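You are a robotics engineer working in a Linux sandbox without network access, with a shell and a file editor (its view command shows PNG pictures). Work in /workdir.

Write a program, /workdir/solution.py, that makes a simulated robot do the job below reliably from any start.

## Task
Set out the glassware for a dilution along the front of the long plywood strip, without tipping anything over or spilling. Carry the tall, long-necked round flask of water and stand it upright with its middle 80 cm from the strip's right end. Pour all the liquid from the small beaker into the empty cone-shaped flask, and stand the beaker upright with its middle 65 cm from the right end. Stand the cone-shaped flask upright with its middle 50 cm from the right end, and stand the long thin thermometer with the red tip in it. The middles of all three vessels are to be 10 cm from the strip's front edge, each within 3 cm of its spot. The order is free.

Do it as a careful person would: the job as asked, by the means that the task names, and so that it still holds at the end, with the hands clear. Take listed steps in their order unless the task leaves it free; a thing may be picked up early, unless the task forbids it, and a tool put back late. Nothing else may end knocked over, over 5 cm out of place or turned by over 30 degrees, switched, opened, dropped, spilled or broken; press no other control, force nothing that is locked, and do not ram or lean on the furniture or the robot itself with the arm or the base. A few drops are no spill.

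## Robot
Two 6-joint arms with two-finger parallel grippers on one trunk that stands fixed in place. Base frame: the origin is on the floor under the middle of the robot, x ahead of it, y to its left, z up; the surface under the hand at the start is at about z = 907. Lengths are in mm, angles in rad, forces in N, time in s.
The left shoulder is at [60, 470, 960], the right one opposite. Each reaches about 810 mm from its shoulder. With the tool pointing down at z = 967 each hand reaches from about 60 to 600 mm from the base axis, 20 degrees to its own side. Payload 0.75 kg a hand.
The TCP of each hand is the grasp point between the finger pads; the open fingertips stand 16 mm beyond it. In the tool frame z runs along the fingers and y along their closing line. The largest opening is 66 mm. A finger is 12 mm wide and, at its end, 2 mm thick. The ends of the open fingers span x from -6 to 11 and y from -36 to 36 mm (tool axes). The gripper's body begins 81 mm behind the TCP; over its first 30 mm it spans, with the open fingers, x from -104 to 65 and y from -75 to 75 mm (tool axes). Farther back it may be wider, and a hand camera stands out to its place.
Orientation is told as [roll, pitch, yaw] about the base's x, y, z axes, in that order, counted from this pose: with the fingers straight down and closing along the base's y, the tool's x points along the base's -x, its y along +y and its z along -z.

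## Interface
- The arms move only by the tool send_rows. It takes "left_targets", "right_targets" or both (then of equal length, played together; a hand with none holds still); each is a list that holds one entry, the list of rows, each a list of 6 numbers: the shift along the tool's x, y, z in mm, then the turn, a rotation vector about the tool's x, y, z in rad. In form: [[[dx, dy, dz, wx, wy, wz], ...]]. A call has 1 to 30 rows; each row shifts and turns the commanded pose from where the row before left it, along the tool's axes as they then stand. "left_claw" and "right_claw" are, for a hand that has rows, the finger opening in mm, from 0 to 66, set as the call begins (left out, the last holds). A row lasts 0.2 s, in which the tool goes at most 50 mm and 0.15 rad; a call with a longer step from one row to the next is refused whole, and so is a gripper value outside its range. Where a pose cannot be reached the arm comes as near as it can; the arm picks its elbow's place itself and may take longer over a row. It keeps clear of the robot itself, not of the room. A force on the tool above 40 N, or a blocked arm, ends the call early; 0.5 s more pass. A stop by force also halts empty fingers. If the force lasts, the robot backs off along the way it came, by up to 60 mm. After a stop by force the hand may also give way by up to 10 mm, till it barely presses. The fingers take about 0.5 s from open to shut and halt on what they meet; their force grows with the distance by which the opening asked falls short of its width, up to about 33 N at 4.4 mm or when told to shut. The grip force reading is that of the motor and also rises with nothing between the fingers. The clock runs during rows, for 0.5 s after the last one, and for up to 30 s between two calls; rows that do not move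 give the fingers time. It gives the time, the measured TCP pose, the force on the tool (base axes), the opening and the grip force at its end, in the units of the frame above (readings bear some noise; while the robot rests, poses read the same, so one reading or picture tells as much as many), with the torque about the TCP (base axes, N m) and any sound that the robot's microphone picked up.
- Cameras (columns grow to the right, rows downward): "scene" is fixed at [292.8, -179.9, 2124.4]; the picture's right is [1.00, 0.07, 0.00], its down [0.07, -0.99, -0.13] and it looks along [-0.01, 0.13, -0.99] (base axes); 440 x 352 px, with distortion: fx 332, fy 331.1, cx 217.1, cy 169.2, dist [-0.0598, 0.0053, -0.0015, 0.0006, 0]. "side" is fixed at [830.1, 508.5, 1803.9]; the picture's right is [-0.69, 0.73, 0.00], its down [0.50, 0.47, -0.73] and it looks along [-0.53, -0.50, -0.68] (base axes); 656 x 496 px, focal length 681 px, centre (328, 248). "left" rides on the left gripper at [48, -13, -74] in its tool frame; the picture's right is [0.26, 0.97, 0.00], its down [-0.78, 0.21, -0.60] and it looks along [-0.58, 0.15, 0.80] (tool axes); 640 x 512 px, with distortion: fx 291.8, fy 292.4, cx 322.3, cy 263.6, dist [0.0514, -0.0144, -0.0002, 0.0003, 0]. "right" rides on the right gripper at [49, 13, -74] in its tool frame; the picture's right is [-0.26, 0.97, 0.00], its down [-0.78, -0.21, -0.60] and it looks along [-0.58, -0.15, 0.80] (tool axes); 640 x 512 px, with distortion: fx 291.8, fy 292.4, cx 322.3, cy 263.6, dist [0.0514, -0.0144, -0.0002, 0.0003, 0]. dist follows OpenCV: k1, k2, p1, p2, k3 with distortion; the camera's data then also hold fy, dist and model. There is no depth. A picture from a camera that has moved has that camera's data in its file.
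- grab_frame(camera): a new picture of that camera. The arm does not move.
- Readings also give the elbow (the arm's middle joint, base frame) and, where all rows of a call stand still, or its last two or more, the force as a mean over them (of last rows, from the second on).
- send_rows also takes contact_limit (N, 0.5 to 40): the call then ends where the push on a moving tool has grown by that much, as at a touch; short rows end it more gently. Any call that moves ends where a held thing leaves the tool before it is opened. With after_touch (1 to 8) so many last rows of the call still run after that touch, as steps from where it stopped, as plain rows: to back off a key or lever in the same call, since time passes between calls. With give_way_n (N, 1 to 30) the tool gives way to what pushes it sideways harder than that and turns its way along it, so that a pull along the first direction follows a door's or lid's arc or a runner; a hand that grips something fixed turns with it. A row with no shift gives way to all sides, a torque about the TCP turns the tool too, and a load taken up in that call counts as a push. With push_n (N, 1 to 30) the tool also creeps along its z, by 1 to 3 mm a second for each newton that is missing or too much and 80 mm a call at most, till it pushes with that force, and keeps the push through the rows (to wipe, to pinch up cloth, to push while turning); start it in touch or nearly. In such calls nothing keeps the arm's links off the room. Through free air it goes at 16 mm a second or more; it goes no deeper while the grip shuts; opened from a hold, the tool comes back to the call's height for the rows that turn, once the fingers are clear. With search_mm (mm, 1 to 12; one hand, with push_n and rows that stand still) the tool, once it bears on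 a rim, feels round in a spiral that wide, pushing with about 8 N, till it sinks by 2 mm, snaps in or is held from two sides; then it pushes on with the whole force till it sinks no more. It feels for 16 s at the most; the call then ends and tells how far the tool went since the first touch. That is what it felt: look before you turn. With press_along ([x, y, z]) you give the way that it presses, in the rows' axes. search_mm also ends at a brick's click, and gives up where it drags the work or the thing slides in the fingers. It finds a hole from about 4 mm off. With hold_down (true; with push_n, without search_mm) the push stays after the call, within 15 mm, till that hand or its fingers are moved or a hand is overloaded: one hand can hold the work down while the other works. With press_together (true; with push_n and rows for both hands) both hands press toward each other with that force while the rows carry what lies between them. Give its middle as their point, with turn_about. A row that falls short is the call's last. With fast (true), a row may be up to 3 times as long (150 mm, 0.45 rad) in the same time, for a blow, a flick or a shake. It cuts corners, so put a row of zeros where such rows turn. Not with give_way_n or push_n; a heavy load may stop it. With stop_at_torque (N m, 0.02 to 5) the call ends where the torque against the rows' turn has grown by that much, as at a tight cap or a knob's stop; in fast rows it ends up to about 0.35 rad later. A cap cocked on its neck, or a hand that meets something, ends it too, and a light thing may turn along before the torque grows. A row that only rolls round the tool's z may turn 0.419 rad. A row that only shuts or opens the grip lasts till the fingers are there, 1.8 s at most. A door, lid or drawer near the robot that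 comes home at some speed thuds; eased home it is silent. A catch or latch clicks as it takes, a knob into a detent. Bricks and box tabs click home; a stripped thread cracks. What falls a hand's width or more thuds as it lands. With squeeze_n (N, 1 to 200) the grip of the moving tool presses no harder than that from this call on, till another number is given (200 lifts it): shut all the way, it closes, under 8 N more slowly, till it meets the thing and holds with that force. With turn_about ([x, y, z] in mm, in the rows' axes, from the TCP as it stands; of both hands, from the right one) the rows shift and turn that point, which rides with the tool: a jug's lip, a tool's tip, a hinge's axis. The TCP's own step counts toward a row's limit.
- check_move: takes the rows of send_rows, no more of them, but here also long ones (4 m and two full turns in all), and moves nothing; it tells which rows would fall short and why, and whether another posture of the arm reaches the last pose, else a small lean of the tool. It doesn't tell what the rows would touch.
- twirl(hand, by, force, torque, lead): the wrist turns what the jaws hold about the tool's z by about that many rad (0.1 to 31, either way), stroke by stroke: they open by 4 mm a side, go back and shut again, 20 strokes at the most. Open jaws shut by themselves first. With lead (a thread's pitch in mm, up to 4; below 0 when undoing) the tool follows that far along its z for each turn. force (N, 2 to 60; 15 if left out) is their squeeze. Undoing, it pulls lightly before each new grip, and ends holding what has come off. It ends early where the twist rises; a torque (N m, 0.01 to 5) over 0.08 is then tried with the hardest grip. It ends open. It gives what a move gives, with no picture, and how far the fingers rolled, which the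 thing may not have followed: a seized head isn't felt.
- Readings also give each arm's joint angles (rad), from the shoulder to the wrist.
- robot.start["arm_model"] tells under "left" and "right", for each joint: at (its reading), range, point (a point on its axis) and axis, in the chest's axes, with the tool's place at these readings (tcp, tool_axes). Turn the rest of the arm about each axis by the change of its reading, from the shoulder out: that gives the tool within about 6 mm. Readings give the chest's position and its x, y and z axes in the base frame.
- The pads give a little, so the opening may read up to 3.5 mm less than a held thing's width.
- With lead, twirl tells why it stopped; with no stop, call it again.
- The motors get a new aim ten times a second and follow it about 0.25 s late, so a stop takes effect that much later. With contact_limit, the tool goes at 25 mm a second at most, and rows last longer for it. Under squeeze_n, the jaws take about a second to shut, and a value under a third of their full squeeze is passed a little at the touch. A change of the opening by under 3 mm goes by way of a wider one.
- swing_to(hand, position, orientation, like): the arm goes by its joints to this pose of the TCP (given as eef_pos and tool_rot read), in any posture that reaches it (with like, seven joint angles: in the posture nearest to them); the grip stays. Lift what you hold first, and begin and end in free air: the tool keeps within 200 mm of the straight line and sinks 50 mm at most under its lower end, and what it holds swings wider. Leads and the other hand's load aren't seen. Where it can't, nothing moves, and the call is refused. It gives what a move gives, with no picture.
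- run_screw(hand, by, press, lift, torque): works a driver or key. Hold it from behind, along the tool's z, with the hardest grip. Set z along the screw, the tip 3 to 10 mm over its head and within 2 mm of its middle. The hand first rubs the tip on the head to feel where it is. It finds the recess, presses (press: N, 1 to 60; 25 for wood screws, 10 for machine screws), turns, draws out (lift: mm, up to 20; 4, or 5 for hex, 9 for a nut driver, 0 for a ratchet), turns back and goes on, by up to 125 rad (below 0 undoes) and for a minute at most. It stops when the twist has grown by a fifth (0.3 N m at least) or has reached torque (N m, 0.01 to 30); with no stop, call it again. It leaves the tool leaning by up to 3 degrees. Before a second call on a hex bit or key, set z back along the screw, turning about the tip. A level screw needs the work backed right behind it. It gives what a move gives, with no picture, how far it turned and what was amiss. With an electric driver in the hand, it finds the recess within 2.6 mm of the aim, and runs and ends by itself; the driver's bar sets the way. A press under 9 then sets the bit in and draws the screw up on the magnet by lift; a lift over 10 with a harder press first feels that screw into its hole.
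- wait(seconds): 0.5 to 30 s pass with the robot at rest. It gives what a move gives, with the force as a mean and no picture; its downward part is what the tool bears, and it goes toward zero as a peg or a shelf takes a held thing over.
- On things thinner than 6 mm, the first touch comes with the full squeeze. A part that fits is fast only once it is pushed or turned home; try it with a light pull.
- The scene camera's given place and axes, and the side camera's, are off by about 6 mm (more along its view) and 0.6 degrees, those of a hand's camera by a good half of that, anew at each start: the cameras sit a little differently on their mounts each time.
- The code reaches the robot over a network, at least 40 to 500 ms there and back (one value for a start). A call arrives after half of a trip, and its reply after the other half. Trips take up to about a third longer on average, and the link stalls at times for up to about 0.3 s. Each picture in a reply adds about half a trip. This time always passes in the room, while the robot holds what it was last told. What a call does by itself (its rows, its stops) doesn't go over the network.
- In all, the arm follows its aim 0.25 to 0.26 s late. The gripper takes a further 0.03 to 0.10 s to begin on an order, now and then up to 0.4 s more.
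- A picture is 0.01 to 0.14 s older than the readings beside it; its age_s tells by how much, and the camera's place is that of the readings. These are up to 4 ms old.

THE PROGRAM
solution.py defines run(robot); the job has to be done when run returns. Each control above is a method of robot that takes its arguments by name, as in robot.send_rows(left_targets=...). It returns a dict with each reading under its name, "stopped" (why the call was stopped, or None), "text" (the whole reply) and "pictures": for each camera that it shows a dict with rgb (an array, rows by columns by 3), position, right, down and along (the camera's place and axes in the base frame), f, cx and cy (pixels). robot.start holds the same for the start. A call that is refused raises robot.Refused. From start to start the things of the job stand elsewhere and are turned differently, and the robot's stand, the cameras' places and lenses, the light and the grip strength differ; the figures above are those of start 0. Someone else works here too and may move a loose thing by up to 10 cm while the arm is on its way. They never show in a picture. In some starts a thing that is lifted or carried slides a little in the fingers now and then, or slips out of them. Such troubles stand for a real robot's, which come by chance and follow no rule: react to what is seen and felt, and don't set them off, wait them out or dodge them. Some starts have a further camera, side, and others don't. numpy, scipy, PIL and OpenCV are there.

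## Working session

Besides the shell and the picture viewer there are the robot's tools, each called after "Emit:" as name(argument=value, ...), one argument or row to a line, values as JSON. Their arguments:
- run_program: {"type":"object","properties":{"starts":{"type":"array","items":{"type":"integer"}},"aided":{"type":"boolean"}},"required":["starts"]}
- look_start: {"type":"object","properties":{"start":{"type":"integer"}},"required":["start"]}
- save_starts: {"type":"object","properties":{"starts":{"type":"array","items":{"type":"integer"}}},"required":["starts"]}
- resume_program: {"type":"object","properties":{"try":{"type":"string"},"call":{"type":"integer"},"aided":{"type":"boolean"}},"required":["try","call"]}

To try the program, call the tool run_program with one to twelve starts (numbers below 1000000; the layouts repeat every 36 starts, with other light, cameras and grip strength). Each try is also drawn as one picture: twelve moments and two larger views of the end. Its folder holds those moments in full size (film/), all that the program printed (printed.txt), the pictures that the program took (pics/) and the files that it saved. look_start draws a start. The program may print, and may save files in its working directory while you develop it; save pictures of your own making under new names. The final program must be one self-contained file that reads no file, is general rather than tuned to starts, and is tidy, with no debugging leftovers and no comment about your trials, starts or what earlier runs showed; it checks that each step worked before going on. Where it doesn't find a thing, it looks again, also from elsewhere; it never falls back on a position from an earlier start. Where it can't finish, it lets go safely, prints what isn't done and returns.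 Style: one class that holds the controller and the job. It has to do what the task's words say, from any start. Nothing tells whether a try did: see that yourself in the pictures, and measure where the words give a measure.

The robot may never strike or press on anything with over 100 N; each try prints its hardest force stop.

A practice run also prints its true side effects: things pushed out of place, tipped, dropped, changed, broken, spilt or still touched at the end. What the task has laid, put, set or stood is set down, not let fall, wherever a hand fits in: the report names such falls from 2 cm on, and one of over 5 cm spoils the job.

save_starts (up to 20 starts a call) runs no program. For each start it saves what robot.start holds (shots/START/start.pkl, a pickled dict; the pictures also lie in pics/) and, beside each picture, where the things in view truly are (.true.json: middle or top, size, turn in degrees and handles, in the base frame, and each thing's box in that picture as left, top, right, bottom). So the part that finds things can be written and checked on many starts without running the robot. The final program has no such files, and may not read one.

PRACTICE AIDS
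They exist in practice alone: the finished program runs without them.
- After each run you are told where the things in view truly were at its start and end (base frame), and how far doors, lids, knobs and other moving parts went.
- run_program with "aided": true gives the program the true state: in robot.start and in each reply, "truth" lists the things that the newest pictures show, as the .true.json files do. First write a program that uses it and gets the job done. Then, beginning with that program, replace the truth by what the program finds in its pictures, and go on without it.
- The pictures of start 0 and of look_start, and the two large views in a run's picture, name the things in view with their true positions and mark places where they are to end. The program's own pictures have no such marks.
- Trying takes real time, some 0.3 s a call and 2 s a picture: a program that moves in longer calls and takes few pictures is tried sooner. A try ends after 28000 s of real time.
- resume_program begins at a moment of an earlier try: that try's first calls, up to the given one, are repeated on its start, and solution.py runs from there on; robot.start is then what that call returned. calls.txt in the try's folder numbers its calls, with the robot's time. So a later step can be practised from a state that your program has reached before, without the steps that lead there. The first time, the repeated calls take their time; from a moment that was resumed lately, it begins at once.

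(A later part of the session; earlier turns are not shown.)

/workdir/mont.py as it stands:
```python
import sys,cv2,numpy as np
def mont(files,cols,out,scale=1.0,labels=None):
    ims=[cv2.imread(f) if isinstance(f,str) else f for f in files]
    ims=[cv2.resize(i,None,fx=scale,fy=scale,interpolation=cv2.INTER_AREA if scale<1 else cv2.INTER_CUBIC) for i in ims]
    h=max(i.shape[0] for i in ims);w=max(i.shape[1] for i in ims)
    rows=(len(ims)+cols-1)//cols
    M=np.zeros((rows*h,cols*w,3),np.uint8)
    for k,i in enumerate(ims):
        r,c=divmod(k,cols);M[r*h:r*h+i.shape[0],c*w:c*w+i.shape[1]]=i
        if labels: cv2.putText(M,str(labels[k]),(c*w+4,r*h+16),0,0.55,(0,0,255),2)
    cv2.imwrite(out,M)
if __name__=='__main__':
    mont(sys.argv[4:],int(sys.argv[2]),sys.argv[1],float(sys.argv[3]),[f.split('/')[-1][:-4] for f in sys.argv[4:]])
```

```bash
cd /workdir && cat src/e_see.py src/f_watch.py
```

```text
    # ------------------------------------------------------------------ seeing glass

    def depth(self, view):
        """For each pixel, how far one sees before an arm is in the way."""
        if view.depth is None:
            hulls = []
            for hand in HANDS:
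                frames = np.linalg.inv(view.pose) @ self.true_chain(hand, view.q[hand])
                finger = np.array([(x, view.opening[hand] / 2 + y, z + 1) for z, half, thick in FINGER
                                   for x in (-half, half) for y in (-1, thick)])
                hulls += [carry(frames[6], finger * [1, side, 1]) for side in (-1, 1)]
                hulls += [carry(frames[k], grid(*zip(low, high)).reshape(-1, 3))
                          for k, low, high in ARM_BOXES if hand != view.camera]
            view.depth = np.full(view.rgb.shape[:2], 1e4, np.float32)
            for hull in sorted(hulls, key=lambda points: -norm(points).mean()):
                if hull[:, 2].max() > 20:
                    pixels = (hull[:, :2] / np.maximum(hull[:, 2:], 5) * np.diag(view.lens)[:2]
                              + view.lens[:2, 2])
                    cv2.fillConvexPoly(view.depth, cv2.convexHull(pixels.astype(np.int32)),
                                       norm(hull).mean())
        return view.depth

    def in_sight(self, view, points, pixels):
        return sample(self.depth(view), pixels.round()) > norm(points - view.pose[:3, 3])

    def edges(self, view):
        """For each pixel, which way an edge runs there (as a doubled angle) and how plainly."""
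        if view.edges is None:
            image = blurred(view.rgb.astype(np.float32), 0.8)
            dx, dy = (cv2.Sobel(image, -1, *order, scale=1 / 8) for order in ((1, 0), (0, 1)))
            parts = blurred(np.dstack([(dx * dx - dy * dy).mean(2), (2 * dx * dy).mean(2),
                                       (dx * dx + dy * dy).mean(2)]), 0.9)
            power = parts[..., 2:]
            view.edges = parts[..., :2] / (power + 9) * (1 - 4 / (np.sqrt(power) + 10))
        return view.edges

    @staticmethod
    def spots(view, size):
        """How much redder and yellower than all around them spots of a size in pixels are."""
        hues = -np.diff(np.log(blurred(view.rgb.astype(np.float32), 0.8) + 40), axis=2)
        around = np.ones((2 * int(size) + 3,) * 2, np.uint8)
        return cv2.morphologyEx(hues, cv2.MORPH_TOPHAT, around)

    def contour(self, view, name, poses):
        """Points of a thing's outline and rings at some poses, their tangents, and which there are."""
        thing, top = THINGS[name], self.height(name)
        heights = np.linspace(3, top - 6, int(8 + top / 12))
        radii = self.radius(name, heights) - thing.inset
        slopes = (self.radius(name, heights + 2) - self.radius(name, heights - 2)) / 4
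        eye = np.einsum("nji,nj->ni", poses[:, :3, :3], view.pose[:3, 3] - poses[:, :3, 3])
        graze = (radii - slopes * (heights - eye[:, 2:])) / (norm(eye[:, :2])[:, None] + 1e-6)
        facing, half = np.arctan2(eye[:, 1:2], eye[:, :1]), np.arccos(np.clip(graze, -1, 1))
        points, tangents, shown = [], [], []
        for side in (-1, 1):
            out = heading(facing + side * half)
            points.append(radii[:, None] * out + heights[:, None] * UP)
            tangents.append(unit(np.cross(out - slopes[:, None] * UP, points[-1] - eye[:, None])))
            shown.append(np.abs(graze) < 1)
        for height, radius in thing.rings:
            out = heading(facing + np.linspace(0, 2 * np.pi, 20, endpoint=False))
            points.append(radius * out + height * UP)
            tangents.append(np.cross(UP, out))
            shown.append(np.ones(out.shape[:2]))
        return (carry(poses, np.concatenate(points, 1)),
                np.concatenate(tangents, 1) @ np.swapaxes(poses[:, :3, :3], 1, 2),
                np.concatenate(shown, 1))

    def support(self, views, name, poses, step):
        """How well some views bear out a thing at each pose (0 to 0.7), and how much of it they see."""
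        total, seen = np.zeros(len(poses)), np.zeros(len(poses))
        middles = poses[:, :3, 3] + self.height(name) / 2 * poses[:, :3, 2]
        for view in views:
            scale = view.lens[0, 0] / norm(middles - view.pose[:3, 3])
            edges = blurred(self.edges(view), 0.3 * step * np.median(scale))
            for part in np.array_split(np.arange(len(poses)), len(poses) // 500 + 1):
                points, tangents, shown = self.contour(view, name, poses[part])
                pixels = self.project(view, points)
                x, y = np.moveaxis(unit(self.project(view, points + tangents) - pixels), -1, 0)
                a, b = np.moveaxis(sample(edges, pixels), -1, 0)
                weight = shown * self.in_sight(view, points, pixels) * np.minimum(scale[part, None], 1)
                total[part] += (weight * (a * (y * y - x * x) - 2 * b * x * y)).mean(1)
                seen[part] += weight.mean(1)
            if name == ROD:
                points = carry(poses, np.outer((RED_TIP, COLLAR), UP))
                pixels = self.project(view, points)
                size = 8 * np.median(scale)
                colours = sample(blurred(self.spots(view, size), size * (0.25 + step / 40)), pixels)
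                weight = self.in_sight(view, points, pixels) * np.minimum(scale[:, None], 1)
                total += (weight * 0.7 * np.tanh(np.einsum("nkk->nk", colours) / 0.17 - 0.15)).mean(1)
                seen += weight.mean(1)
        return total / (seen + 0.05 + 0.04 * len(views)), seen

    def fit(self, views, name, pose, reach, step, plane=None):
        """The best borne out pose of a thing near a given one, and its support.

        The thing slides in the xy of a plane (the table, if none is given) and turns about its z.
        reach gives the extent of each; a turn counts by how far it moves the thing's ends.
        """
        lever = self.height(name) / 2
        plane = frame(position=pose[:3, 3] + lever * pose[:3, 2]) if plane is None else plane
        counts, best = np.array(reach) // step, np.zeros(3)
        while True:
            moves = best + step * grid(*(np.arange(-n, n + 1) for n in counts)).reshape(-1, 3)
            poses = (plane @ frame(turn(moves * UP / lever), moves * [1, 1, 0])
                     @ np.linalg.inv(plane) @ pose)
            scores, _ = self.support(views, name, poses, step)
            best = moves[scores.argmax()]
            if step < 0.7:
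                return poses[scores.argmax()], scores.max()
            counts, step = 3 * np.sign(reach), step / 2.5

    def from_above(self, views, points, values):
        """The mean, over the views that see them, of what a function of a view gives at points."""
        total, seen = 0, 0
        for view in views:
            pixels = self.project(view, points)
            weight = self.in_sight(view, points, pixels) / norm(points - view.pose[:3, 3])
            total, seen = total + weight * sample(values(view), pixels), seen + weight
        return (total / (seen + 1e-4)).astype(np.float32)

    # ------------------------------------------------------------------ finding things

    @staticmethod
    def woodness(view):
        _, green, blue = np.moveaxis(view.rgb.astype(np.float32), -1, 0)
        return np.clip(green - blue, 0, green / 5) + green / 8

    def find_strip(self, views):
        """Finds the strip's front edge and right end, and from them the vessels' spots."""
        xs, ys = np.arange(100, 800, 4.0), np.arange(-1000, 1000, 4.0)
        wood = blurred(self.from_above(views, grid(xs, ys, self.table)[:, :, 0], self.woodness), 1)

        def contrast(points, inward):
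            inside, outside = (sample(wood, ((points + d * inward)[..., 1::-1] - (ys[0], xs[0])) / 4)
                               for d in (5, -5))
            return np.clip(inside - outside, -40, 60).mean(-1)

        x, yaw = grid(np.arange(150, 480.0), np.arange(-12, 12, 0.2) * DEG).reshape(-1, 2).T
        back, left = heading(yaw)[:, None], heading(yaw + np.pi / 2)[:, None]
        front = contrast(x[:, None, None] * back + np.arange(-350, 550, 20)[:, None] * left, back)
        x, back, left = x[front.argmax()], back[front.argmax(), 0], left[front.argmax(), 0]
        y = np.arange(-900, -200.0)
        end = contrast(y[:, None, None] * left + (x + np.arange(15, 240, 8))[:, None] * back, left)
        if min(front.max(), end.max()) < 10:
            raise Setback("the strip's edges are not to be seen")
        self.strip = frame(np.c_[back, left, UP], x * back + y[end.argmax()] * left + self.table * UP)
        self.goal = {name: (self.strip @ [FROM_FRONT, THINGS[name].spot, 0, 1])[:3] for name in VESSELS}

    def find(self, views, name, reach=np.inf):
        """Searches the strip, within reach of where a thing last was, and tells if it is found."""
        step = 3.0 if name == ROD else 7.0
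        spots = carry(self.strip, grid(np.arange(-70, 400, step), np.arange(-50, 1250, step), 0)[:, :, 0])
        free = np.ones(spots.shape[:2], bool)
        if name in self.place:
            free &= norm((spots - self.place[name][:3, 3])[..., :2]) < reach
        if name == ROD:
            starts = self.rod_guesses(views, spots + 4.5 * UP, free)
        else:
            for other in set(VESSELS).intersection(self.standing()) - {name}:
                free &= norm(spots - self.place[other][:3, 3]) > 55
            starts = frame(position=spots[free])
        scores, found = self.support(views, name, starts, 6.0)[0], []
        middles = carry(starts, self.height(name) / 2 * UP[None])[:, 0]
        for _ in range(3):
            found.append(self.fit(views, name, starts[scores.argmax()], (9, 9, 6 * (name == ROD)), 3))
            scores[norm(middles - middles[scores.argmax()]) < 30] = -1
        pose, score = max(found, key=lambda option: option[1])
        self.trace("find", name, len(views), pose[:3, 3], [round(f[1], 2) for f in found])
        if score > THINGS[name].plain:
            self.place[name] = pose
            self.lost.discard(name)
        return score > THINGS[name].plain

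    def rod_guesses(self, views, spots, free):
        """Poses of the thermometer in all directions from each of the reddest spots."""
        red = self.from_above(views, spots, lambda view: blurred(self.spots(view, 7)[..., 0], 1.5))
        peaks = np.where(free & (red >= cv2.dilate(red, np.ones((9, 9)))), red, -1)
        tips = spots.reshape(-1, 1, 3)[np.argsort(-peaks.ravel())[:12]]
        axes = np.array([attitude(yaw, 0) for yaw in np.arange(0, 360, 1.2) * DEG])
        return frame(axes, tips - RED_TIP * axes[:, :, 2]).reshape(-1, 4, 4)

    # ------------------------------------------------------------------ keeping watch

    def standing(self):
        """The things whose place on the strip is known."""
        held = self.held.name if self.held else None
        return [name for name in THINGS if name not in self.lost and name != held]

    def middle(self, name):
        return (self.place[name] @ [0, 0, self.height(name) / 2, 1])[:3]

    def apart(self, name, a, b):
        """How far an end of a thing moves between two poses."""
        return norm(carry(a - b, np.outer((0, self.height(name)), UP))).max()

    def survey(self):
        """Looks over the bench from many postures and searches all of it for what is missing."""
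        views = [self.look(camera) for camera in self.cameras]
        for posture in SURVEY:
            self.drive({h: self.transit(h, self.mirrored(h, posture) + 0.3 * self.inserted * RAISE)
                        for h in HANDS})
            self.reading = self.robot.wait(seconds=0.5)
            views += [self.look(hand) for hand in HANDS]
        if not self.views:
            for view in views:
                self.remember(view)
            self.calibrate(np.r_[np.geomspace(0.2, 0.003, 14), [0.003] * 3])
        if self.strip is None:
            self.find_strip(views)
        missing = [name for name in THINGS if name in self.lost and not self.find(views, name)]
        if missing:
            raise Setback("not to be seen: " + ", ".join(missing))

    def lookouts(self, hand, point):
        """Postures in which a free hand is out of the way and its camera looks at a point."""
        found = []
        for post in POSTS:
            eye = np.r_[self.shoulder[hand][:2], self.table] + post * [1, SIDE[hand], 1]
            x, y, z = point - eye
            yaw = SIDE[hand] * np.clip(np.arctan2(SIDE[hand] * y + 30, x), 0, 2.1)
            axes = attitude(yaw, np.clip(np.arctan2(-z, np.hypot(x, y)) + 0.45, 0.5, np.pi / 2))
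            q = self.postures(hand, frame(axes, eye - axes @ HAND_CAMERA))
            if q is not None and self.gaps(hand, q, [OTHER[hand]]).min() > 70:
                found.append(q[0])
        return found or [np.array(REST)]

    def watch(self, hand, point):
        """The path of a free hand to its usual lookout on a point."""
        return self.transit(hand, self.lookouts(hand, point)[0])

    def check(self, cameras, free, target=None):
        """Makes sure that the things are still where they were, and returns the new views.

        Whatever seems to have moved is looked at again, by the free hands from other places.
        The target's place is refined.
        """
        views, doubted = [self.look(camera) for camera in cameras], []
        for name in self.standing():
            pose = self.place[name]
            if (name == ROD and self.inserted) or self.support(views, name, pose[None], 2)[1][0] < 0.3:
                continue
            near, here = self.fit(views, name, pose, (5, 5, 5 * (name == ROD)), 2.5)
            far, there = self.fit(views, name, pose, (110, 110, 0), 6)
            self.trace("check", name, cameras, (near - pose)[:2, 3], here, (far - pose)[:2, 3], there)
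            if here < 0.8 * THINGS[name].plain or (there > 1.2 * here and self.apart(name, far, near) > 5):
                doubted.append(name)
            elif name == target:
                self.place[name] = shifted(near, np.clip((pose - near)[:3, 3] / 2, -1.5, 1.5))
        moved = [name for name in doubted if self.has_moved(name, views, free)]
        if moved:
            raise Setback("not where it was: " + ", ".join(moved))
        return views

    def has_moved(self, name, views, free):
        """Looks for a thing from more places, around where it last was."""
        before, back = self.place[name], {hand: self.joints(hand) for hand in free}
        lookouts = {hand: self.lookouts(hand, self.middle(name)) for hand in free}
        for postures in list(zip(*lookouts.values()))[1::-1]:
            self.drive({hand: self.transit(hand, q) for hand, q in zip(free, postures)})
            views = views + [self.look(hand) for hand in free]
        self.drive({hand: self.transit(hand, q) for hand, q in back.items()})
        self.lost.add(name)
        found = self.find(views, name, 300 if name == ROD else 160)
        return not found or self.apart(name, before, self.place[name]) > 7

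    def check_hold(self, views):
        """Measures how the held thing sits in the fingers, and tells how far it has slid."""
        held = self.held
        if not self.is_holding():
            raise Setback(f"the {held.name} has left the fingers")
        tool = self.tool(held.hand)
        pose, plane = tool @ held.hold, tool @ frame(turn([np.pi / 2, 0, 0]))
        near, here = self.fit(views, held.name, pose, (2, 2, 2), 1, plane)
        reach = (39, 6, 90) if held.name == ROD else (18, 18, self.height(held.name) / 5)
        far, there = self.fit(views, held.name, pose, reach, 3, plane)
        self.trace("hold", held.name, self.apart(held.name, near, pose), here, self.apart(held.name, far, pose), there)
        if there > max(1.15 * here, THINGS[held.name].plain):
            near = far
        elif held.name != ROD:
            return 0.0
        held.hold = np.linalg.inv(tool) @ near
        return self.apart(held.name, near, pose)

    def is_holding(self):
        return abs(self.opening(self.held.hand) - THINGS[self.held.name].width) < 5.5

    def tint(self, view):
        """How strongly the lower part of the held beaker is coloured."""
        inside = grid((-12, 0, 12), (-12, 0, 12), np.arange(4, 26, 3)).reshape(-1, 3)
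        pixels = self.project(view, carry(self.tool(self.held.hand) @ self.held.hold, inside))
        return np.percentile(np.ptp(np.log(sample(view.rgb, pixels) + 40.0), axis=1), 70)

    def rod_stands(self, views):
        """Whether a hand's camera sees the thermometer standing in the conical flask."""
        foot = self.place[CONE][:3, 3]
        mouth = foot + self.height(CONE) * UP
        for view in views:
            facing = frame(attitude(np.arctan2(*(view.pose[:3, 3] - mouth)[1::-1]), 0), mouth)
            for lean in (0, 0.1, -0.1, 0.2, -0.2) if view.camera in HANDS else ():
                pose = about(lean * facing[:3, 1], mouth) @ frame(position=foot + 4 * UP)
                score = self.fit([view], ROD, pose, (6, 15, 48), 3, facing)[1]
                self.trace("stands", view.camera, lean, score)
                if score > 0.25:
                    return True
        return False
```

```bash
cd /workdir && cat src/g_plan.py
```

```text
    # ------------------------------------------------------------------ clearance

    @staticmethod
    def height(name):
        return THINGS[name].outline[-1, 0]

    @staticmethod
    def radius(name, height):
        return np.interp(height, *THINGS[name].outline.T)

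    def surface(self, name):
        """Points all over a thing or an arm; the thermometer in the flask may lean any way."""
        if name in HANDS:
            frames = self.true_chain(name, self.joints(name))
            return np.vstack([carry(frames[k], grid(*np.linspace(low, high, 3).T).reshape(-1, 3))
                              for k, low, high in ARM_BOXES + ((6, (0, -36, -20), (0, 36, 16)),)])
        heights = np.linspace(0, self.height(name), int(self.height(name) / 18) + 2)
        radii, pose = self.radius(name, heights), self.place[name]
        if name == ROD and self.inserted:
            radii, pose = np.interp(heights, (130, 300), (10, 55)), self.place[CONE]
        around = heading(np.linspace(0, 2 * np.pi, int(3 + radii.max() / 4), endpoint=False))
        return carry(pose, (radii[:, None, None] * around + heights[:, None, None] * UP).reshape(-1, 3))

    def gaps(self, hand, path, names, opening=OPEN):
        """At each posture of a path, the least distance from an arm to some things.

        With no opening, the fingers are left out.
        """
        points = np.vstack([self.surface(name) for name in names])
        frames = self.true_chain(hand, path)
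        local = {k: carry(np.linalg.inv(frames[k]), points) for k in {box[0] for box in ARM_BOXES}}
        gaps = [norm(local[k] - np.clip(local[k], low, high)) for k, low, high in ARM_BOXES]
        if opening is not None:
            z = np.clip(local[6][..., 2], FINGER[-1, 0], FINGER[0, 0])
            size = np.stack([np.interp(-z, -FINGER[:, 0], column) for column in FINGER.T[1:]], -1)
            aside = np.maximum(np.abs(local[6][..., :2]) - size - (0, opening / 2), 0)
            gaps.append(np.hypot(0.9 * norm(aside), local[6][..., 2] - z))
        return np.min(gaps, (0, 2))

    def is_clear(self, hand, path, name, hold=None):
        """Whether a hand on its way to a thing, from it or with it keeps clear of all else."""
        path = path[np.linspace(0, len(path) - 1, len(path) // 2 + 1).astype(int)]
        own = [CONE, ROD] if name == CONE and self.inserted else [name]
        others = [other for other in self.standing() if other not in own] + [OTHER[hand]]
        tools = self.tool(hand, path)
        from_ends = norm(tools[:, None, :3, 3] - tools[[0, -1], :3, 3]).min(1)
        needed = np.minimum(self.margin + 0.12 * from_ends, MARGINS[0])
        if hold is None:
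            opening, clear = OPEN, self.gaps(hand, path, own, None) > MARGINS[-1]
        else:
            local = carry(np.linalg.inv(tools @ hold), np.vstack([self.surface(o) for o in others]))
            level = np.clip(local[..., 2], 0, self.height(name))
            aside = np.maximum(norm(local[..., :2]) - self.radius(name, level), 0)
            opening = THINGS[name].width
            clear = np.hypot(aside, local[..., 2] - level).min(1) > 0.7 * needed
        return clear.all() and (self.gaps(hand, path, others, opening) > needed).all()

    def route(self, hand, q, poses, name, hold=None):
        """The joints' path from q straight through some poses, or None if it is not free."""
        path = self.postures(hand, line(self.tool(hand, q), *poses), q)
        if path is None or not self.is_steady(path[1:]) or not self.is_clear(hand, path, name, hold):
            return None
        return path

    def is_steady(self, path):
        """Whether the wrist stays bent enough not to whirl round."""
        return np.abs(path[:, 4]).min() > 0.18 + self.margin / 180

    def transit(self, hand, goal):
        """A path through the air to a posture, as high as it takes to stay clear of the things."""
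        q, names = self.joints(hand), self.standing() + [OTHER[hand]]
        paths = [joint_line(q, q + rise * RAISE, goal + rise * RAISE, goal) for rise in (0, 0.2, 0.4)]
        return max(paths, key=lambda path: min(self.gaps(hand, path, names).min(), MARGINS[0]) // 5)

    # ------------------------------------------------------------------ planning

    def first(self, options, *arguments):
        """The first of some options, with as much room around it as can be had."""
        for margin in MARGINS:
            self.margin = margin
            for option in options(*arguments):
                return option
        return None

    def bearing(self, hand, point):
        return np.arctan2(*(point - self.shoulder[hand])[1::-1])

    def raised(self, hand, pose, height):
        """A pose raised to a height over the table, and drawn in if it would be out of reach."""
        pose = shifted(pose, max(self.table + height - pose[2, 3], 1) * UP)
        wrist = pose[:3, 3] - LINKS[4:, 2].sum() * pose[:3, 2] - self.shoulder[hand]
        excess = norm(wrist[:2]) - np.sqrt(max(575 ** 2 - wrist[2] ** 2, 0))
        return shifted(pose, -max(excess, 0) * unit(wrist * [1, 1, 0]))

    def way_out(self, hand, grasp, back=50.0):
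        """The poses by which a hand leaves a thing: back along the fingers, then up."""
        near = shifted(grasp, -back * grasp[:3, 2])
        return near, self.raised(hand, near, HOVER)

    def grasps(self, name):
        """Hands and poses that could take a thing, the handiest first."""
        thing, pose, found = THINGS[name], self.place[name], []
        for hand in HANDS:
            far = norm(self.middle(name) - self.shoulder[hand])
            if name == ROD:
                for off, slant, roll in itertools.product((0, 30, -20), (0, 12, -12, 24), (0, np.pi)):
                    axes = attitude(np.arctan2(*pose[1::-1, 2]), (90 + slant) * DEG, roll)
                    point = pose[:3, 3] + (thing.grip + off) * pose[:3, 2]
                    lowest = FINGER[0, 0] * axes[2, 2] - FINGER[0, 1] * abs(axes[2, 0])
                    point = point + (self.table - lowest - point[2]) / axes[2, 2] * axes[:, 2]
                    found.append((far + abs(off) + 5 * abs(slant) + roll, hand, frame(axes, point)))
            else:
                point = pose[:3, 3] + thing.grip * UP
                for (rank, dip), off in itertools.product(enumerate(thing.dips), range(-80, 81, 20)):
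                    axes = attitude(self.bearing(hand, point) + off * DEG, dip * DEG)
                    found.append((far + 35 * rank + abs(off), hand, frame(axes, point)))
        return [option[1:] for option in sorted(found, key=lambda option: option[0])]

    def pickups(self, name, spot, pours=False):
        """Ways to take a thing after which the rest of its step can be done."""
        for hand, grasp in self.grasps(name):
            q = self.postures(hand, grasp)
            out = None if q is None else self.route(hand, q[0], self.way_out(hand, grasp), name)
            if out is None:
                continue
            held = SimpleNamespace(
                hand=hand, name=name, grasp=grasp, hover=out[-1], spot=spot, pours=pours,
                origin=self.place[name], hold=np.linalg.inv(grasp) @ self.place[name])
            if name == ROD:
                rest = self.insertions(held, q[0])
            elif pours:
                rest = (way for there, _ in itertools.islice(self.pourings(held, q[0]), 2)
                        for way in self.placings(held, there[-1]))
            else:
                rest = self.placings(held, q[0])
            if next(rest, None) is not None:
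                yield held

    def carryings(self, held, q, end):
        """Free paths that take a held vessel to a pose of the tool, the lowest first."""
        def lifted(pose, height):
            return shifted(pose, max(self.table + height - (pose @ held.hold)[2, 3], 0) * UP)

        start = lifted(self.tool(held.hand, q), LIFT)
        between, across = line(start, end), unit(np.cross(UP, (end - start)[:3, 3]))
        detours = [[shifted(between[len(between) // 2], d * across)] for d in (0, 50, -50, 100, -100)]
        detours += [[lifted(start, height), lifted(end, height)] for height in (50, 110, 180, 245)]
        for detour in detours:
            path = self.route(held.hand, q, [start, *detour, end], held.name, held.hold)
            if path is not None:
                feet = (np.linalg.inv(self.strip) @ self.tool(held.hand, path) @ held.hold)[:, 0, 3]
                off_middle = np.abs(feet - STRIP_DEPTH / 2)
                if off_middle.max() < max(*off_middle[[0, -1]] + 5, STRIP_DEPTH / 2 - 40):
                    yield path

    def turned_ways(self, held, q, point):
        """Poses of the tool with the held thing upright on a point, the least wrist travel first."""
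        poses = frame(turn(np.arange(0, 360, 12)[:, None] * DEG * UP), point) @ np.linalg.inv(held.hold)
        found = [(pose, self.postures(held.hand, pose)) for pose in poses]
        return sorted(((pose, there[0]) for pose, there in found if there is not None),
                      key=lambda option: norm(option[1] - q) + abs(option[1][3]) / 2)

    def placings(self, held, q):
        """Paths to just over a held vessel's spot from which the hand can set it down and leave."""
        hand = held.hand
        for down, there in self.turned_ways(held, q, held.spot):
            if (self.is_clear(hand, there[None], held.name, held.hold)
                    and self.route(hand, there, self.way_out(hand, down), held.name) is not None):
                yield from self.carryings(held, q, shifted(down, LIFT * UP))

    def pour_poses(self, held, upright, toward):
        """Poses of the tool that tip the beaker, toward a level direction, into the flask."""
        mouth = self.place[CONE][:3, 3] + self.height(CONE) * UP
        top = self.height(BEAKER)
        lip = (upright @ held.hold)[:3, 3] + top * UP + self.radius(BEAKER, top) * toward
        past, over = (np.interp(TILTS, POUR[:, 0], column)[:, None] for column in POUR.T[1:])
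        tipped = np.array([about(tilt * np.cross(UP, toward), lip) @ upright for tilt in TILTS])
        return shifted(tipped, mouth + past * toward + over * UP - lip)

    def pourings(self, held, q):
        """Paths to the flask and through the pour, those with the calmest arm first."""
        hand, found, width = held.hand, [], THINGS[BEAKER].width
        for upright, _ in self.turned_ways(held, q, self.place[CONE][:3, 3] + 100 * UP)[:10]:
            for side in (55, -55, 45, -45, 35, -35):
                toward = heading(np.arctan2(*upright[1::-1, 2]) + side * DEG)
                tip = self.postures(hand, self.pour_poses(held, upright, toward))
                if tip is not None and self.is_steady(tip):
                    found.append((norm(np.diff(tip, axis=0)).sum() + norm(tip[0] - q) / 2, tip))
        for _, tip in sorted(found, key=lambda option: option[0]):
            if (self.gaps(hand, tip[::2], [CONE], width).min() > 3 + self.margin / 6
                    and self.gaps(hand, tip[::2], [ROUND, OTHER[hand]], width).min() > self.margin):
                for there in itertools.islice(self.carryings(held, q, self.tool(hand, tip[0])), 1):
                    yield there, tip

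    def insertions(self, held, q):
        """Paths that bring the thermometer upright over the flask, from where it can go in."""
        hand = held.hand
        up = self.route(hand, q, [self.raised(hand, self.tool(hand, q), h) for h in (40, 200)],
                        ROD, held.hold)
        for down, there in self.turned_ways(held, q, self.place[CONE][:3, 3]) if up is not None else ():
            over = self.route(hand, there, [shifted(down, (self.height(CONE) + 50) * UP)], CONE)
            if over is None or self.route(hand, there, self.way_out(hand, down, 100), CONE) is None:
                continue
            for rise in (0.0, 0.2, 0.4):
                swing = joint_line(up[-1], (up[-1] + over[-1]) / 2 + rise * RAISE, over[-1])
                ends = carry(self.tool(hand, swing) @ held.hold, np.outer((0, self.height(ROD)), UP))
                if ends[..., 2].min() > self.table + 110 and self.is_clear(hand, swing, ROD, held.hold):
                    yield np.vstack([up, swing])

    def is_done(self, name):
        if name == ROD:
            return self.inserted
        there = name in self.standing() and norm(self.place[name][:3, 3] - self.goal[name]) < 12
        return there and (self.poured or name != BEAKER)

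    def steps(self):
        """The steps of the job that can be done next, in their best order."""
        for name in self.order:
            if not self.is_done(name) and (name != ROD or self.poured):
                yield from self.pickups(name, self.goal.get(name), name == BEAKER and not self.poured)

    def side_steps(self):
        """Ways to make room by setting a vessel aside."""
        spots = carry(self.strip, grid((70, 150, 230), np.arange(200, 1100, 50), 0).reshape(-1, 3))
        for name in sorted(set(VESSELS), key=lambda n: (self.is_done(n), self.order.index(n))):
            taken = np.vstack([self.surface(other) for other in THINGS if other != name]
                              + [self.goal[other] for other in VESSELS if other != name])
            room = norm((spots[:, None] - taken)[..., :2]).min(1)
            way = norm(spots - self.place[name][:3, 3])
            for k in [k for k in way.argsort() if room[k] > 130 and way[k] > 70][:3]:
                yield from self.pickups(name, spots[k])
```

```bash
cd /workdir && cat src/h_job.py src/dev_rec.py src/final_run.py; cat off.py t4.py
```

```text
    # ------------------------------------------------------------------ handling

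    def lower(self, hand, pose):
        """Goes down to a pose and on, until the table holds the tool up."""
        trim = self.trim[hand]
        self.move(hand, shifted(pose, 2 * UP), pace=8)
        for depth in (2, 6, 10, 14):
            self.trim[hand], before = trim, self.tool(hand)[2, 3]
            self.move(hand, shifted(pose, -depth * UP), pace=8)
            if before - self.tool(hand)[2, 3] < 2 < self.tool(hand)[2, 3] - pose[2, 3] + depth:
                self.trim[hand] = trim
                return
        raise Setback("the table is not felt")

    def withdraw(self):
        """Takes both empty hands out from among the glassware, to where they watch it."""
        for hand in HANDS:
            if self.opening(hand) < OPEN - 5:
                self.fingers(hand, OPEN)
            tool = self.tool(hand)
            if tool[2, 3] < self.table + HOVER - 20:
                ways = (self.way_out(hand, tool, 100 if self.inserted and tool[2, 2] > -0.5 else 50),
                        self.way_out(hand, tool, 30), [self.raised(hand, tool, HOVER)])
                paths = [self.postures(hand, line(tool, *way)[1:], self.joints(hand)) for way in ways]
                paths.append(joint_line(self.joints(hand), self.joints(hand) + 0.5 * RAISE))
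                self.drive({hand: next(path for path in paths if path is not None)}, 18)
        if self.goal:
            self.drive({hand: self.watch(hand, self.goal[BEAKER] + 60 * UP) for hand in HANDS})

    def take(self, held):
        """Goes to a thing, looking again at each stage, grips it and lifts it a little."""
        hand, name, idle = held.hand, held.name, [OTHER[held.hand]]
        self.drive({hand: self.transit(hand, held.hover), idle[0]: self.watch(idle[0], self.middle(name))})
        self.check(self.cameras, idle)
        near, hover = self.way_out(hand, held.grasp)
        legs = int(norm((hover - near)[:3, 3]) / 110) + 1
        for left in range(legs - 1, -1, -1):
            self.move(hand, shifted(near, left / legs * (hover - near)[:3, 3]), within=0 if left else 3.5)
            self.check(HANDS, idle, name)
        grasp = self.place[name] @ np.linalg.inv(held.hold)
        if name == ROD:
            self.lower(hand, grasp)
        else:
            self.move(hand, grasp, pace=12, within=2.5)
        self.check(HANDS, idle)
        width = self.fingers(hand, 0, rows=5, squeeze_n=SQUEEZE)
        if abs(width - THINGS[name].width) > 4:
            raise Setback(f"the fingers missed the {name}")
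        hold = np.linalg.inv(self.tool(hand)) @ self.place[name]
        axis, across = unit(hold[:3, 2] * [1, 0, 1]), np.array([0, 1, 0])
        held.hold = frame(np.c_[np.cross(across, axis), across, axis], hold[:3, 3] * [1, 0, 1])
        self.held = held
        self.move(hand, shifted(self.tool(hand), LIFT * UP), pace=8)
        if name != ROD:
            self.check_hold(self.check(HANDS, idle))

    def bring(self, path, lookout, target=None):
        """Carries the held thing along a path, with looks on the way and at the end."""
        hand, idle = self.held.hand, OTHER[self.held.hand]
        length = np.cumsum(norm(np.diff(self.tool(hand, path)[:, :3, 3], axis=0)))
        legs = min(int(length[-1] / 130) + 1, 3)
        watching = {idle: self.transit(idle, lookout)}
        for leg in np.split(path, np.searchsorted(length, length[-1] * np.arange(1, legs) / legs) + 1):
            self.drive({hand: leg, **watching}, 20)
            views, watching = self.check(self.cameras, [idle], target), {}
            if self.check_hold(views) > (15 if self.held.name == ROD else 3):
                raise Setback(f"the {self.held.name} has slid in the fingers")
        return views

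    def planned(self, options):
        """The held thing's next path. If there is none, it is to go back where it was taken."""
        held = self.held
        found = self.first(options, held, self.joints(held.hand))
        if found is None:
            held.pours, held.spot = False, held.origin[:3, 3]
            raise Setback(f"there is no free way for the {held.name}")
        return found

    def set_down(self):
        """Carries the held vessel to its spot, feels it onto the table and lets go."""
        held = self.held
        path = self.planned(self.placings)
        self.bring(path, self.lookouts(OTHER[held.hand], held.spot + 60 * UP)[0])
        self.lower(held.hand, shifted(self.tool(held.hand, path[-1]), -LIFT * UP))
        self.let_go()

    def lay_down(self):
        """Lays the thermometer back where it was taken."""
        held = self.held
        self.drive({held.hand: joint_line(self.joints(held.hand), self.joints(held.hand) + 0.1 * RAISE,
                                          held.hover)}, 20)
        self.move(held.hand, self.way_out(held.hand, held.grasp)[0])
        self.lower(held.hand, held.grasp)
        self.let_go()

    def let_go(self):
        held, self.held = self.held, None
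        pose = self.tool(held.hand) @ held.hold
        self.place[held.name] = pose if held.name == ROD else frame(position=[*pose[:2, 3], self.table])
        self.fingers(held.hand, THINGS[held.name].width + 8, rows=2)
        self.fingers(held.hand, OPEN, rows=1)

    def pour(self):
        """Brings the beaker to the conical flask, empties it, and checks that it is empty."""
        held = self.held
        hand, idle = held.hand, OTHER[held.hand]
        there, tip = self.planned(self.pourings)
        views = self.bring(there, self.lookouts(idle, self.middle(CONE))[0], CONE)
        full, mouth = self.tint(views[self.cameras.index(hand)]), self.place[CONE][:3, 3]
        dry = np.searchsorted(TILTS, 48 * DEG)
        try:
            self.drive({hand: tip[:dry]}, 16)
            if self.check_hold(self.check(self.cameras, [idle], CONE)) > 3:
                raise Setback("the beaker has slid in the fingers")
            poses = shifted(self.tool(hand, tip[dry:]), self.place[CONE][:3, 3] - mouth)
            self.move(hand, poses[0], pace=6, within=2.5)
            self.drive({hand: self.reach(hand, poses[1:])}, POUR_PACE)
            self.reading = self.robot.wait(seconds=1.5)
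        finally:
            self.drive({hand: tip[norm(tip - self.joints(hand)).argmin()::-1]}, 20)
        left = self.tint(self.look(hand))
        self.trace("tint", full, left)
        if left > max(0.62, full - 0.15):
            raise Setback("there is still liquid in the beaker")
        self.poured, held.pours = True, False

    def insert(self):
        """Stands the thermometer in the conical flask, guided by the other hand's camera."""
        held = self.held
        hand, idle = held.hand, OTHER[held.hand]
        path = self.planned(self.insertions)
        over = self.tool(hand, path[-1])
        sideways = max(self.lookouts(idle, over[:3, 3] - 180 * UP), key=lambda q: abs(
            unit((self.tool(idle, q) - over)[:3, 3]) @ over[:3, 1]))
        self.drive({hand: path, idle: self.transit(idle, sideways)}, 22)
        self.check_hold(self.check(self.cameras, [idle], CONE))

        def upright(height):
            pose = self.tool(hand) @ held.hold
            axes = Rotation.align_vectors([UP], [pose[:3, 2]])[0].as_matrix() @ pose[:3, :3]
            return frame(axes, self.place[CONE][:3, 3] + height * UP) @ np.linalg.inv(held.hold)

        try:
            for height in (14, -25):
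                self.move(hand, upright(self.height(CONE) + height), pace=10, within=2.5)
                if self.check_hold(self.check(self.cameras, [idle], CONE)) > 6:
                    raise Setback("the thermometer has slid in the fingers")
            self.move(hand, upright(5), pace=12, within=3)
        except Setback:
            if self.is_holding():
                self.move(hand, shifted(self.tool(hand), (over - self.tool(hand))[2, 3] * UP), pace=12)
            raise
        self.let_go()
        self.inserted = True

    # ------------------------------------------------------------------ the job

    def take_stock(self):
        """With both hands withdrawn, makes sure of where everything is."""
        self.withdraw()
        for name in self.lost.intersection(self.place):
            if not (name == ROD and self.inserted):
                self.has_moved(name, [], HANDS)
        if self.lost:
            self.survey()
            self.withdraw()
        views = self.check(self.cameras, HANDS)
        if self.inserted and not self.rod_stands(views):
            self.inserted = False
            self.lost.add(ROD)
            raise Setback("the thermometer is not in the flask")

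    def advance(self):
        """Does the next thing that there is to do, and tells whether the job is finished."""
        held = self.held
        if held and not self.is_holding():
            self.let_go()
            self.lost.add(held.name)
        elif held and self.lost and held.spot is not held.origin[:3, 3] and (held.pours or held.spot is None):
            held.pours, held.spot = False, held.origin[:3, 3]
        elif held and held.name == ROD:
            self.insert() if held.spot is None else self.lay_down()
        elif held:
            self.pour() if held.pours else self.set_down()
        else:
            self.take_stock()
            if all(map(self.is_done, THINGS)):
                return True
            step = self.first(self.steps)
            if step is None:
                step = self.first(self.side_steps)
                if step is None:
                    raise Setback("no step has a free way")
                self.order.sort(key=lambda name: name == step.name)
            self.trace("step", step.name, step.hand, self.margin)
            self.take(step)
        return False

    def run(self):
        setbacks = 0
        for _ in range(60):
            try:
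                if self.advance():
                    print("The glassware is set out.")
                    return
            except Setback as setback:
                print(f"Setback: {setback}")
                self.trace("SETBACK", setback)
                setbacks += 1
                if setbacks > 10:
                    break
        print("not done")


RESUME = None
class Recorder:
    def __init__(self, robot):
        self.robot, self.start, self.Refused = robot, robot.start, robot.Refused
        self.prefix = []
        if RESUME:
            import pickle
            self.prefix = pickle.load(open('/workdir/runs/%s/log.pkl' % RESUME[0], 'rb'))[:RESUME[1] + 1]
            for r in self.prefix:
                for p in r.get('pictures', {}).values(): p['rgb'] = cv2.imdecode(p.pop('png'), 1)
            self.start = self.prefix[0]
        self.log = [self.start]
    def __getattr__(self, name):
        def call(**kw):
            r = self.prefix[len(self.log)] if len(self.log) < len(self.prefix) else getattr(self.robot, name)(**kw)
            if 'call' in r and r['call'] != (name, kw): note('DIVERGED', len(self.log), name, r['call'][0])
            r['call'] = (name, kw)
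            self.log.append(r)
            return r
        return call
    def truth(self, name):
        for r in self.log[::-1]:
            for o in r.get('truth', []):
                if name in o['name']: return o

_LOG = []
def note(*a):
    _LOG.append(' '.join(str(np.round(x, 2)) if isinstance(x, (np.ndarray, float, np.floating)) else str(x) for x in a))

def run(robot):
    import pickle
    np.set_printoptions(suppress=True, linewidth=200)
    rec = Recorder(robot)
    job = Dev(rec)
    try:
        job.run()
    finally:
        open('notes.txt', 'w').write('\n'.join(_LOG) + '\n')
        for r in rec.log:
            for p in r.get('pictures', {}).values():
                p['png'] = cv2.imencode('.png', np.ascontiguousarray(p.pop('rgb')))[1]
        pickle.dump(rec.log, open('log.pkl', 'wb'))
        pickle.dump(dict(errors=job.errors, table=job.table, slack={v.camera: v.slack for v in job.views if v.camera not in HANDS}, extra=getattr(job,'extra',None)), open('cal.pkl', 'wb'))


def run(robot):
    Job(robot).run()
"""offline harness: job,views,log = replay(run)"""
import pickle,sys,os,numpy as np,cv2,importlib
import solution as S
from solution import *
from mont import mont
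np.set_printoptions(suppress=True,linewidth=200,precision=2)
class Fake:
    Refused=Exception
    def __init__(s,start): s.start=start
def loadlog(run):
    L=pickle.load(open(run+'/log.pkl','rb'))
    for r in L:
        for p in r.get('pictures',{}).values():
            if 'png' in p: p['rgb']=cv2.imdecode(p.pop('png'),1)
    return L
class Off(Job):
    verbose=False
    def trace(s,*a):
        if s.verbose: print(*[round(x,2) if isinstance(x,float) else x for x in a])
def replay(run,recal=False,ncal=18,stride=1):
    L=loadlog(run);job=Off(Fake(L[0]));V=[]
    for k,r in enumerate(L):
        if 't' in r: job.reading=r
        for c,p in r.get('pictures',{}).items():
            v=job.look(c,p);v.call=k;v.truth={o['name']:o for o in r.get('truth',[])};v.reading=job.reading;V.append(v)
    if recal or not os.path.exists(run+'/cal.pkl'):
        for v in (V[:4]+V[4::stride])[:ncal]: job.remember(v)
        job.calibrate(np.r_[np.geomspace(0.2, 0.003, 14), [0.003] * 3])
        c=dict(errors=job.errors,table=job.table,slack={v.camera: v.slack for v in job.views if v.camera not in HANDS})
        if not recal: pickle.dump(c,open(run+'/cal.pkl','wb'))
    else:
        c=pickle.load(open(run+'/cal.pkl','rb'));job.errors=c['errors'];job.table=c['table'];job.views=V[:18]
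    for v in V:
        if v.camera in c['slack']: v.slack=c['slack'][v.camera]
        v.pose=job.corrected(v)
    return job,V,L
def upright(job,v,c,w,h,res):
    a=unit(c-v.pose[:3,3]);r=unit(np.cross(a,UP));d=np.cross(a,r)
    X,Y=np.meshgrid((np.arange(w)-w/2)*res,(np.arange(h)-h/2)*res)
    im=cv2.remap(v.rgb,job.project(v,c+X[...,None]*r+Y[...,None]*d).astype(np.float32),None,cv2.INTER_CUBIC)
    def f(P):
        q=P-v.pose[:3,3];s=norm(c-v.pose[:3,3])/(q@a)/res;return np.stack([q@r*s+w/2,q@d*s+h/2],-1)
    return im[...,::-1].copy(),f
from off import *
import lib,time
TN={ROUND:'measuring flask',BEAKER:'small beaker',CONE:'conical flask'}
def mk(i):
    s,t=lib.load(i);job=Off(Fake(s));c=np.array(t['plywood front strip']['top'])
    for n in TN:
        job.place[n]=frame(position=t[TN[n]]['centre'][:2]+[907]);job.goal[n]=c+[-33,THINGS[n].spot-638,0]
    r=t['lab thermometer'];job.place[ROD]=frame(attitude(r['yaw']*DEG,0),np.array(r['centre'])-150*heading(r['yaw']*DEG))
    job.reading=dict(s);job.lost=set();job.strip=frame(position=c+[-133,-638,0])
    for h in HANDS: job.reading[h+'_joint angles']=np.insert(job.mirrored(h,job.lookouts(h,job.goal[BEAKER])[0]),2,0)
    return job
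def desc(job,h,T): return '%.0f/%.0f'%(-np.arcsin(T[2,2]*.9999)/DEG,(np.arctan2(T[1,2],T[0,2])-job.bearing(h,T[:3,3]))/DEG)
if __name__=='__main__':
  for i in (map(int,sys.argv[1:]) if sys.argv[1:] else range(36)):
    job=mk(i);out=[];t=time.time()
    while not all(map(job.is_done,THINGS)):
        H=job.first(job.steps)
        if H is None:
            H=job.first(job.side_steps);out.append('PARK')
            if H is None: out.append('FAIL');break
            job.order.sort(key=lambda n:n==H.name)
        m=job.margin;q=job.postures(H.hand,H.grasp)[0];o=f'{H.name[:1]} {H.hand[0]} m{m:.0f} '+desc(job,H.hand,H.grasp)
        if H.name==ROD:
            p=job.first(job.insertions,H,q);job.inserted=True
        else:
            if H.pours:
                th,tip=job.first(job.pourings,H,q);q=th[-1];job.poured=True;o+=' pour '+desc(job,H.hand,job.tool(H.hand,q))+' %.1f'%norm(np.diff(tip,axis=0)).sum()
            p=job.first(job.placings,H,q);job.place[H.name]=frame(position=H.spot)
        out.append(o+' > '+desc(job,H.hand,job.tool(H.hand,p[-1])))
    print(i,'%.0fs'%(time.time()-t),' | '.join(out),flush=True)
```

```bash
cd /workdir && cat lib.py t9.py; ls runs; ls runs/007_start0; cat runs/007_start0/printed.txt | head -30
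```

```text
import numpy as np,cv2,pickle,json
from scipy.spatial.transform import Rotation as Rot
def camR(p): 
    R=np.array([p['right'],p['down'],p['along']],float).T
    u,_,vt=np.linalg.svd(R); return u@vt
def proj(p,P,R=None,c=None):
    R=camR(p) if R is None else R; c=np.array(p['position']) if c is None else c
    q=(np.asarray(P,float)-c)@R
    x=q[...,0]/q[...,2];y=q[...,1]/q[...,2]
    k1,k2,p1,p2,k3=p.get('dist',np.zeros(5))
    r2=x*x+y*y;s=1+r2*(k1+r2*(k2+r2*k3))
    u=p['f']*(x*s+2*p1*x*y+p2*(r2+2*x*x))+p['cx'];v=p.get('fy',p['f'])*(y*s+p1*(r2+2*y*y)+2*p2*x*y)+p['cy']
    bad=(q[...,2]<1)|(r2>3)
    return np.stack([np.where(bad,-1e4,u),np.where(bad,-1e4,v)],-1)
def rect(p,x0,x1,y0,y1,res=1.0,z=907,R=None,c=None):
    # picture rows: x from far to near, columns: y from left to right
    xs=np.arange(x1,x0,-res);ys=np.arange(y1,y0,-res)
    X,Y=np.meshgrid(xs,ys,indexing='ij')
    uv=proj(p,np.stack([X,Y,np.full_like(X,z)],-1),R,c).astype(np.float32)
    return cv2.remap(p['rgb'],uv[...,0],uv[...,1],cv2.INTER_LINEAR)
def load(i):
    s=pickle.load(open(f'/workdir/shots/{i}/start.pkl','rb'))
    t={o['name']:o for o in json.load(open(f'/workdir/shots/{i}/pics/000_scene.true.json'))['things']}
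    return s,t
def save(f,rgb): cv2.imwrite(f,np.ascontiguousarray(rgb[...,::-1]) if rgb.ndim==3 else rgb)
R0=np.diag([-1.,1,-1])
def pose(r,h): return np.array(r[h+'_eef_pos']),Rot.from_euler('xyz',r[h+'_tool_rot']).as_matrix()@R0
def fk(m,q):
    p=np.array(m['tcp'],float);R=np.array(m['tool_axes'],float).T
    for j in range(6,-1,-1):
        a=np.array(m['axis'][j],float)
        if not a.any(): continue
        T=Rot.from_rotvec(a/np.linalg.norm(a)*(q[j]-m['at'][j])).as_matrix();o=np.array(m['point'][j])
        p=o+T@(p-o);R=T@R
    return p+[0,0,960],R
from t4 import *
job=mk(4);job.place[CONE]=frame(position=job.goal[CONE]);h='left'
for dip in (40,48):
  g=frame(attitude(0,dip*DEG),job.place[BEAKER][:3,3]+28*UP);H=SimpleNamespace(hand=h,name=BEAKER,hold=np.linalg.inv(g)@job.place[BEAKER])
  for side in (45,55,65,75,85):
    o=[];gap=None
    for R in (400,500,600,640,680,720):
        job.place[CONE]=frame(position=np.r_[(job.shoulder[h]+R*heading(np.array(-1.)))[:2],907]);ok=[]
        for off in range(-90,91,10):
            U=frame(attitude(-1+off*DEG,dip*DEG));P=job.pour_poses(H,U,heading(np.array(-1+(off+side)*DEG)));tip=job.postures(h,P)
            if tip is not None and tip[:,4].min()>.3:
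                ok.append(off)
                if gap is None: gap=[job.gaps(h,job.postures(h,shifted(P,e*UP)),[CONE],49) for e in (0,5,10,15)]
        o.append('%d:%s'%(R,''.join('#' if x in ok else '.' for x in range(-50,91,10))))
    print(dip,side,np.min(gap,1).round(),np.argmin(gap,1),*o)
003_start0
004_start0
004_start3
005_start0
006_start0
007_start0
008_start0
009_start0
cal.pkl
calls.txt
film
film.png
log.pkl
notes.txt
pics
printed.txt
solution.py
```

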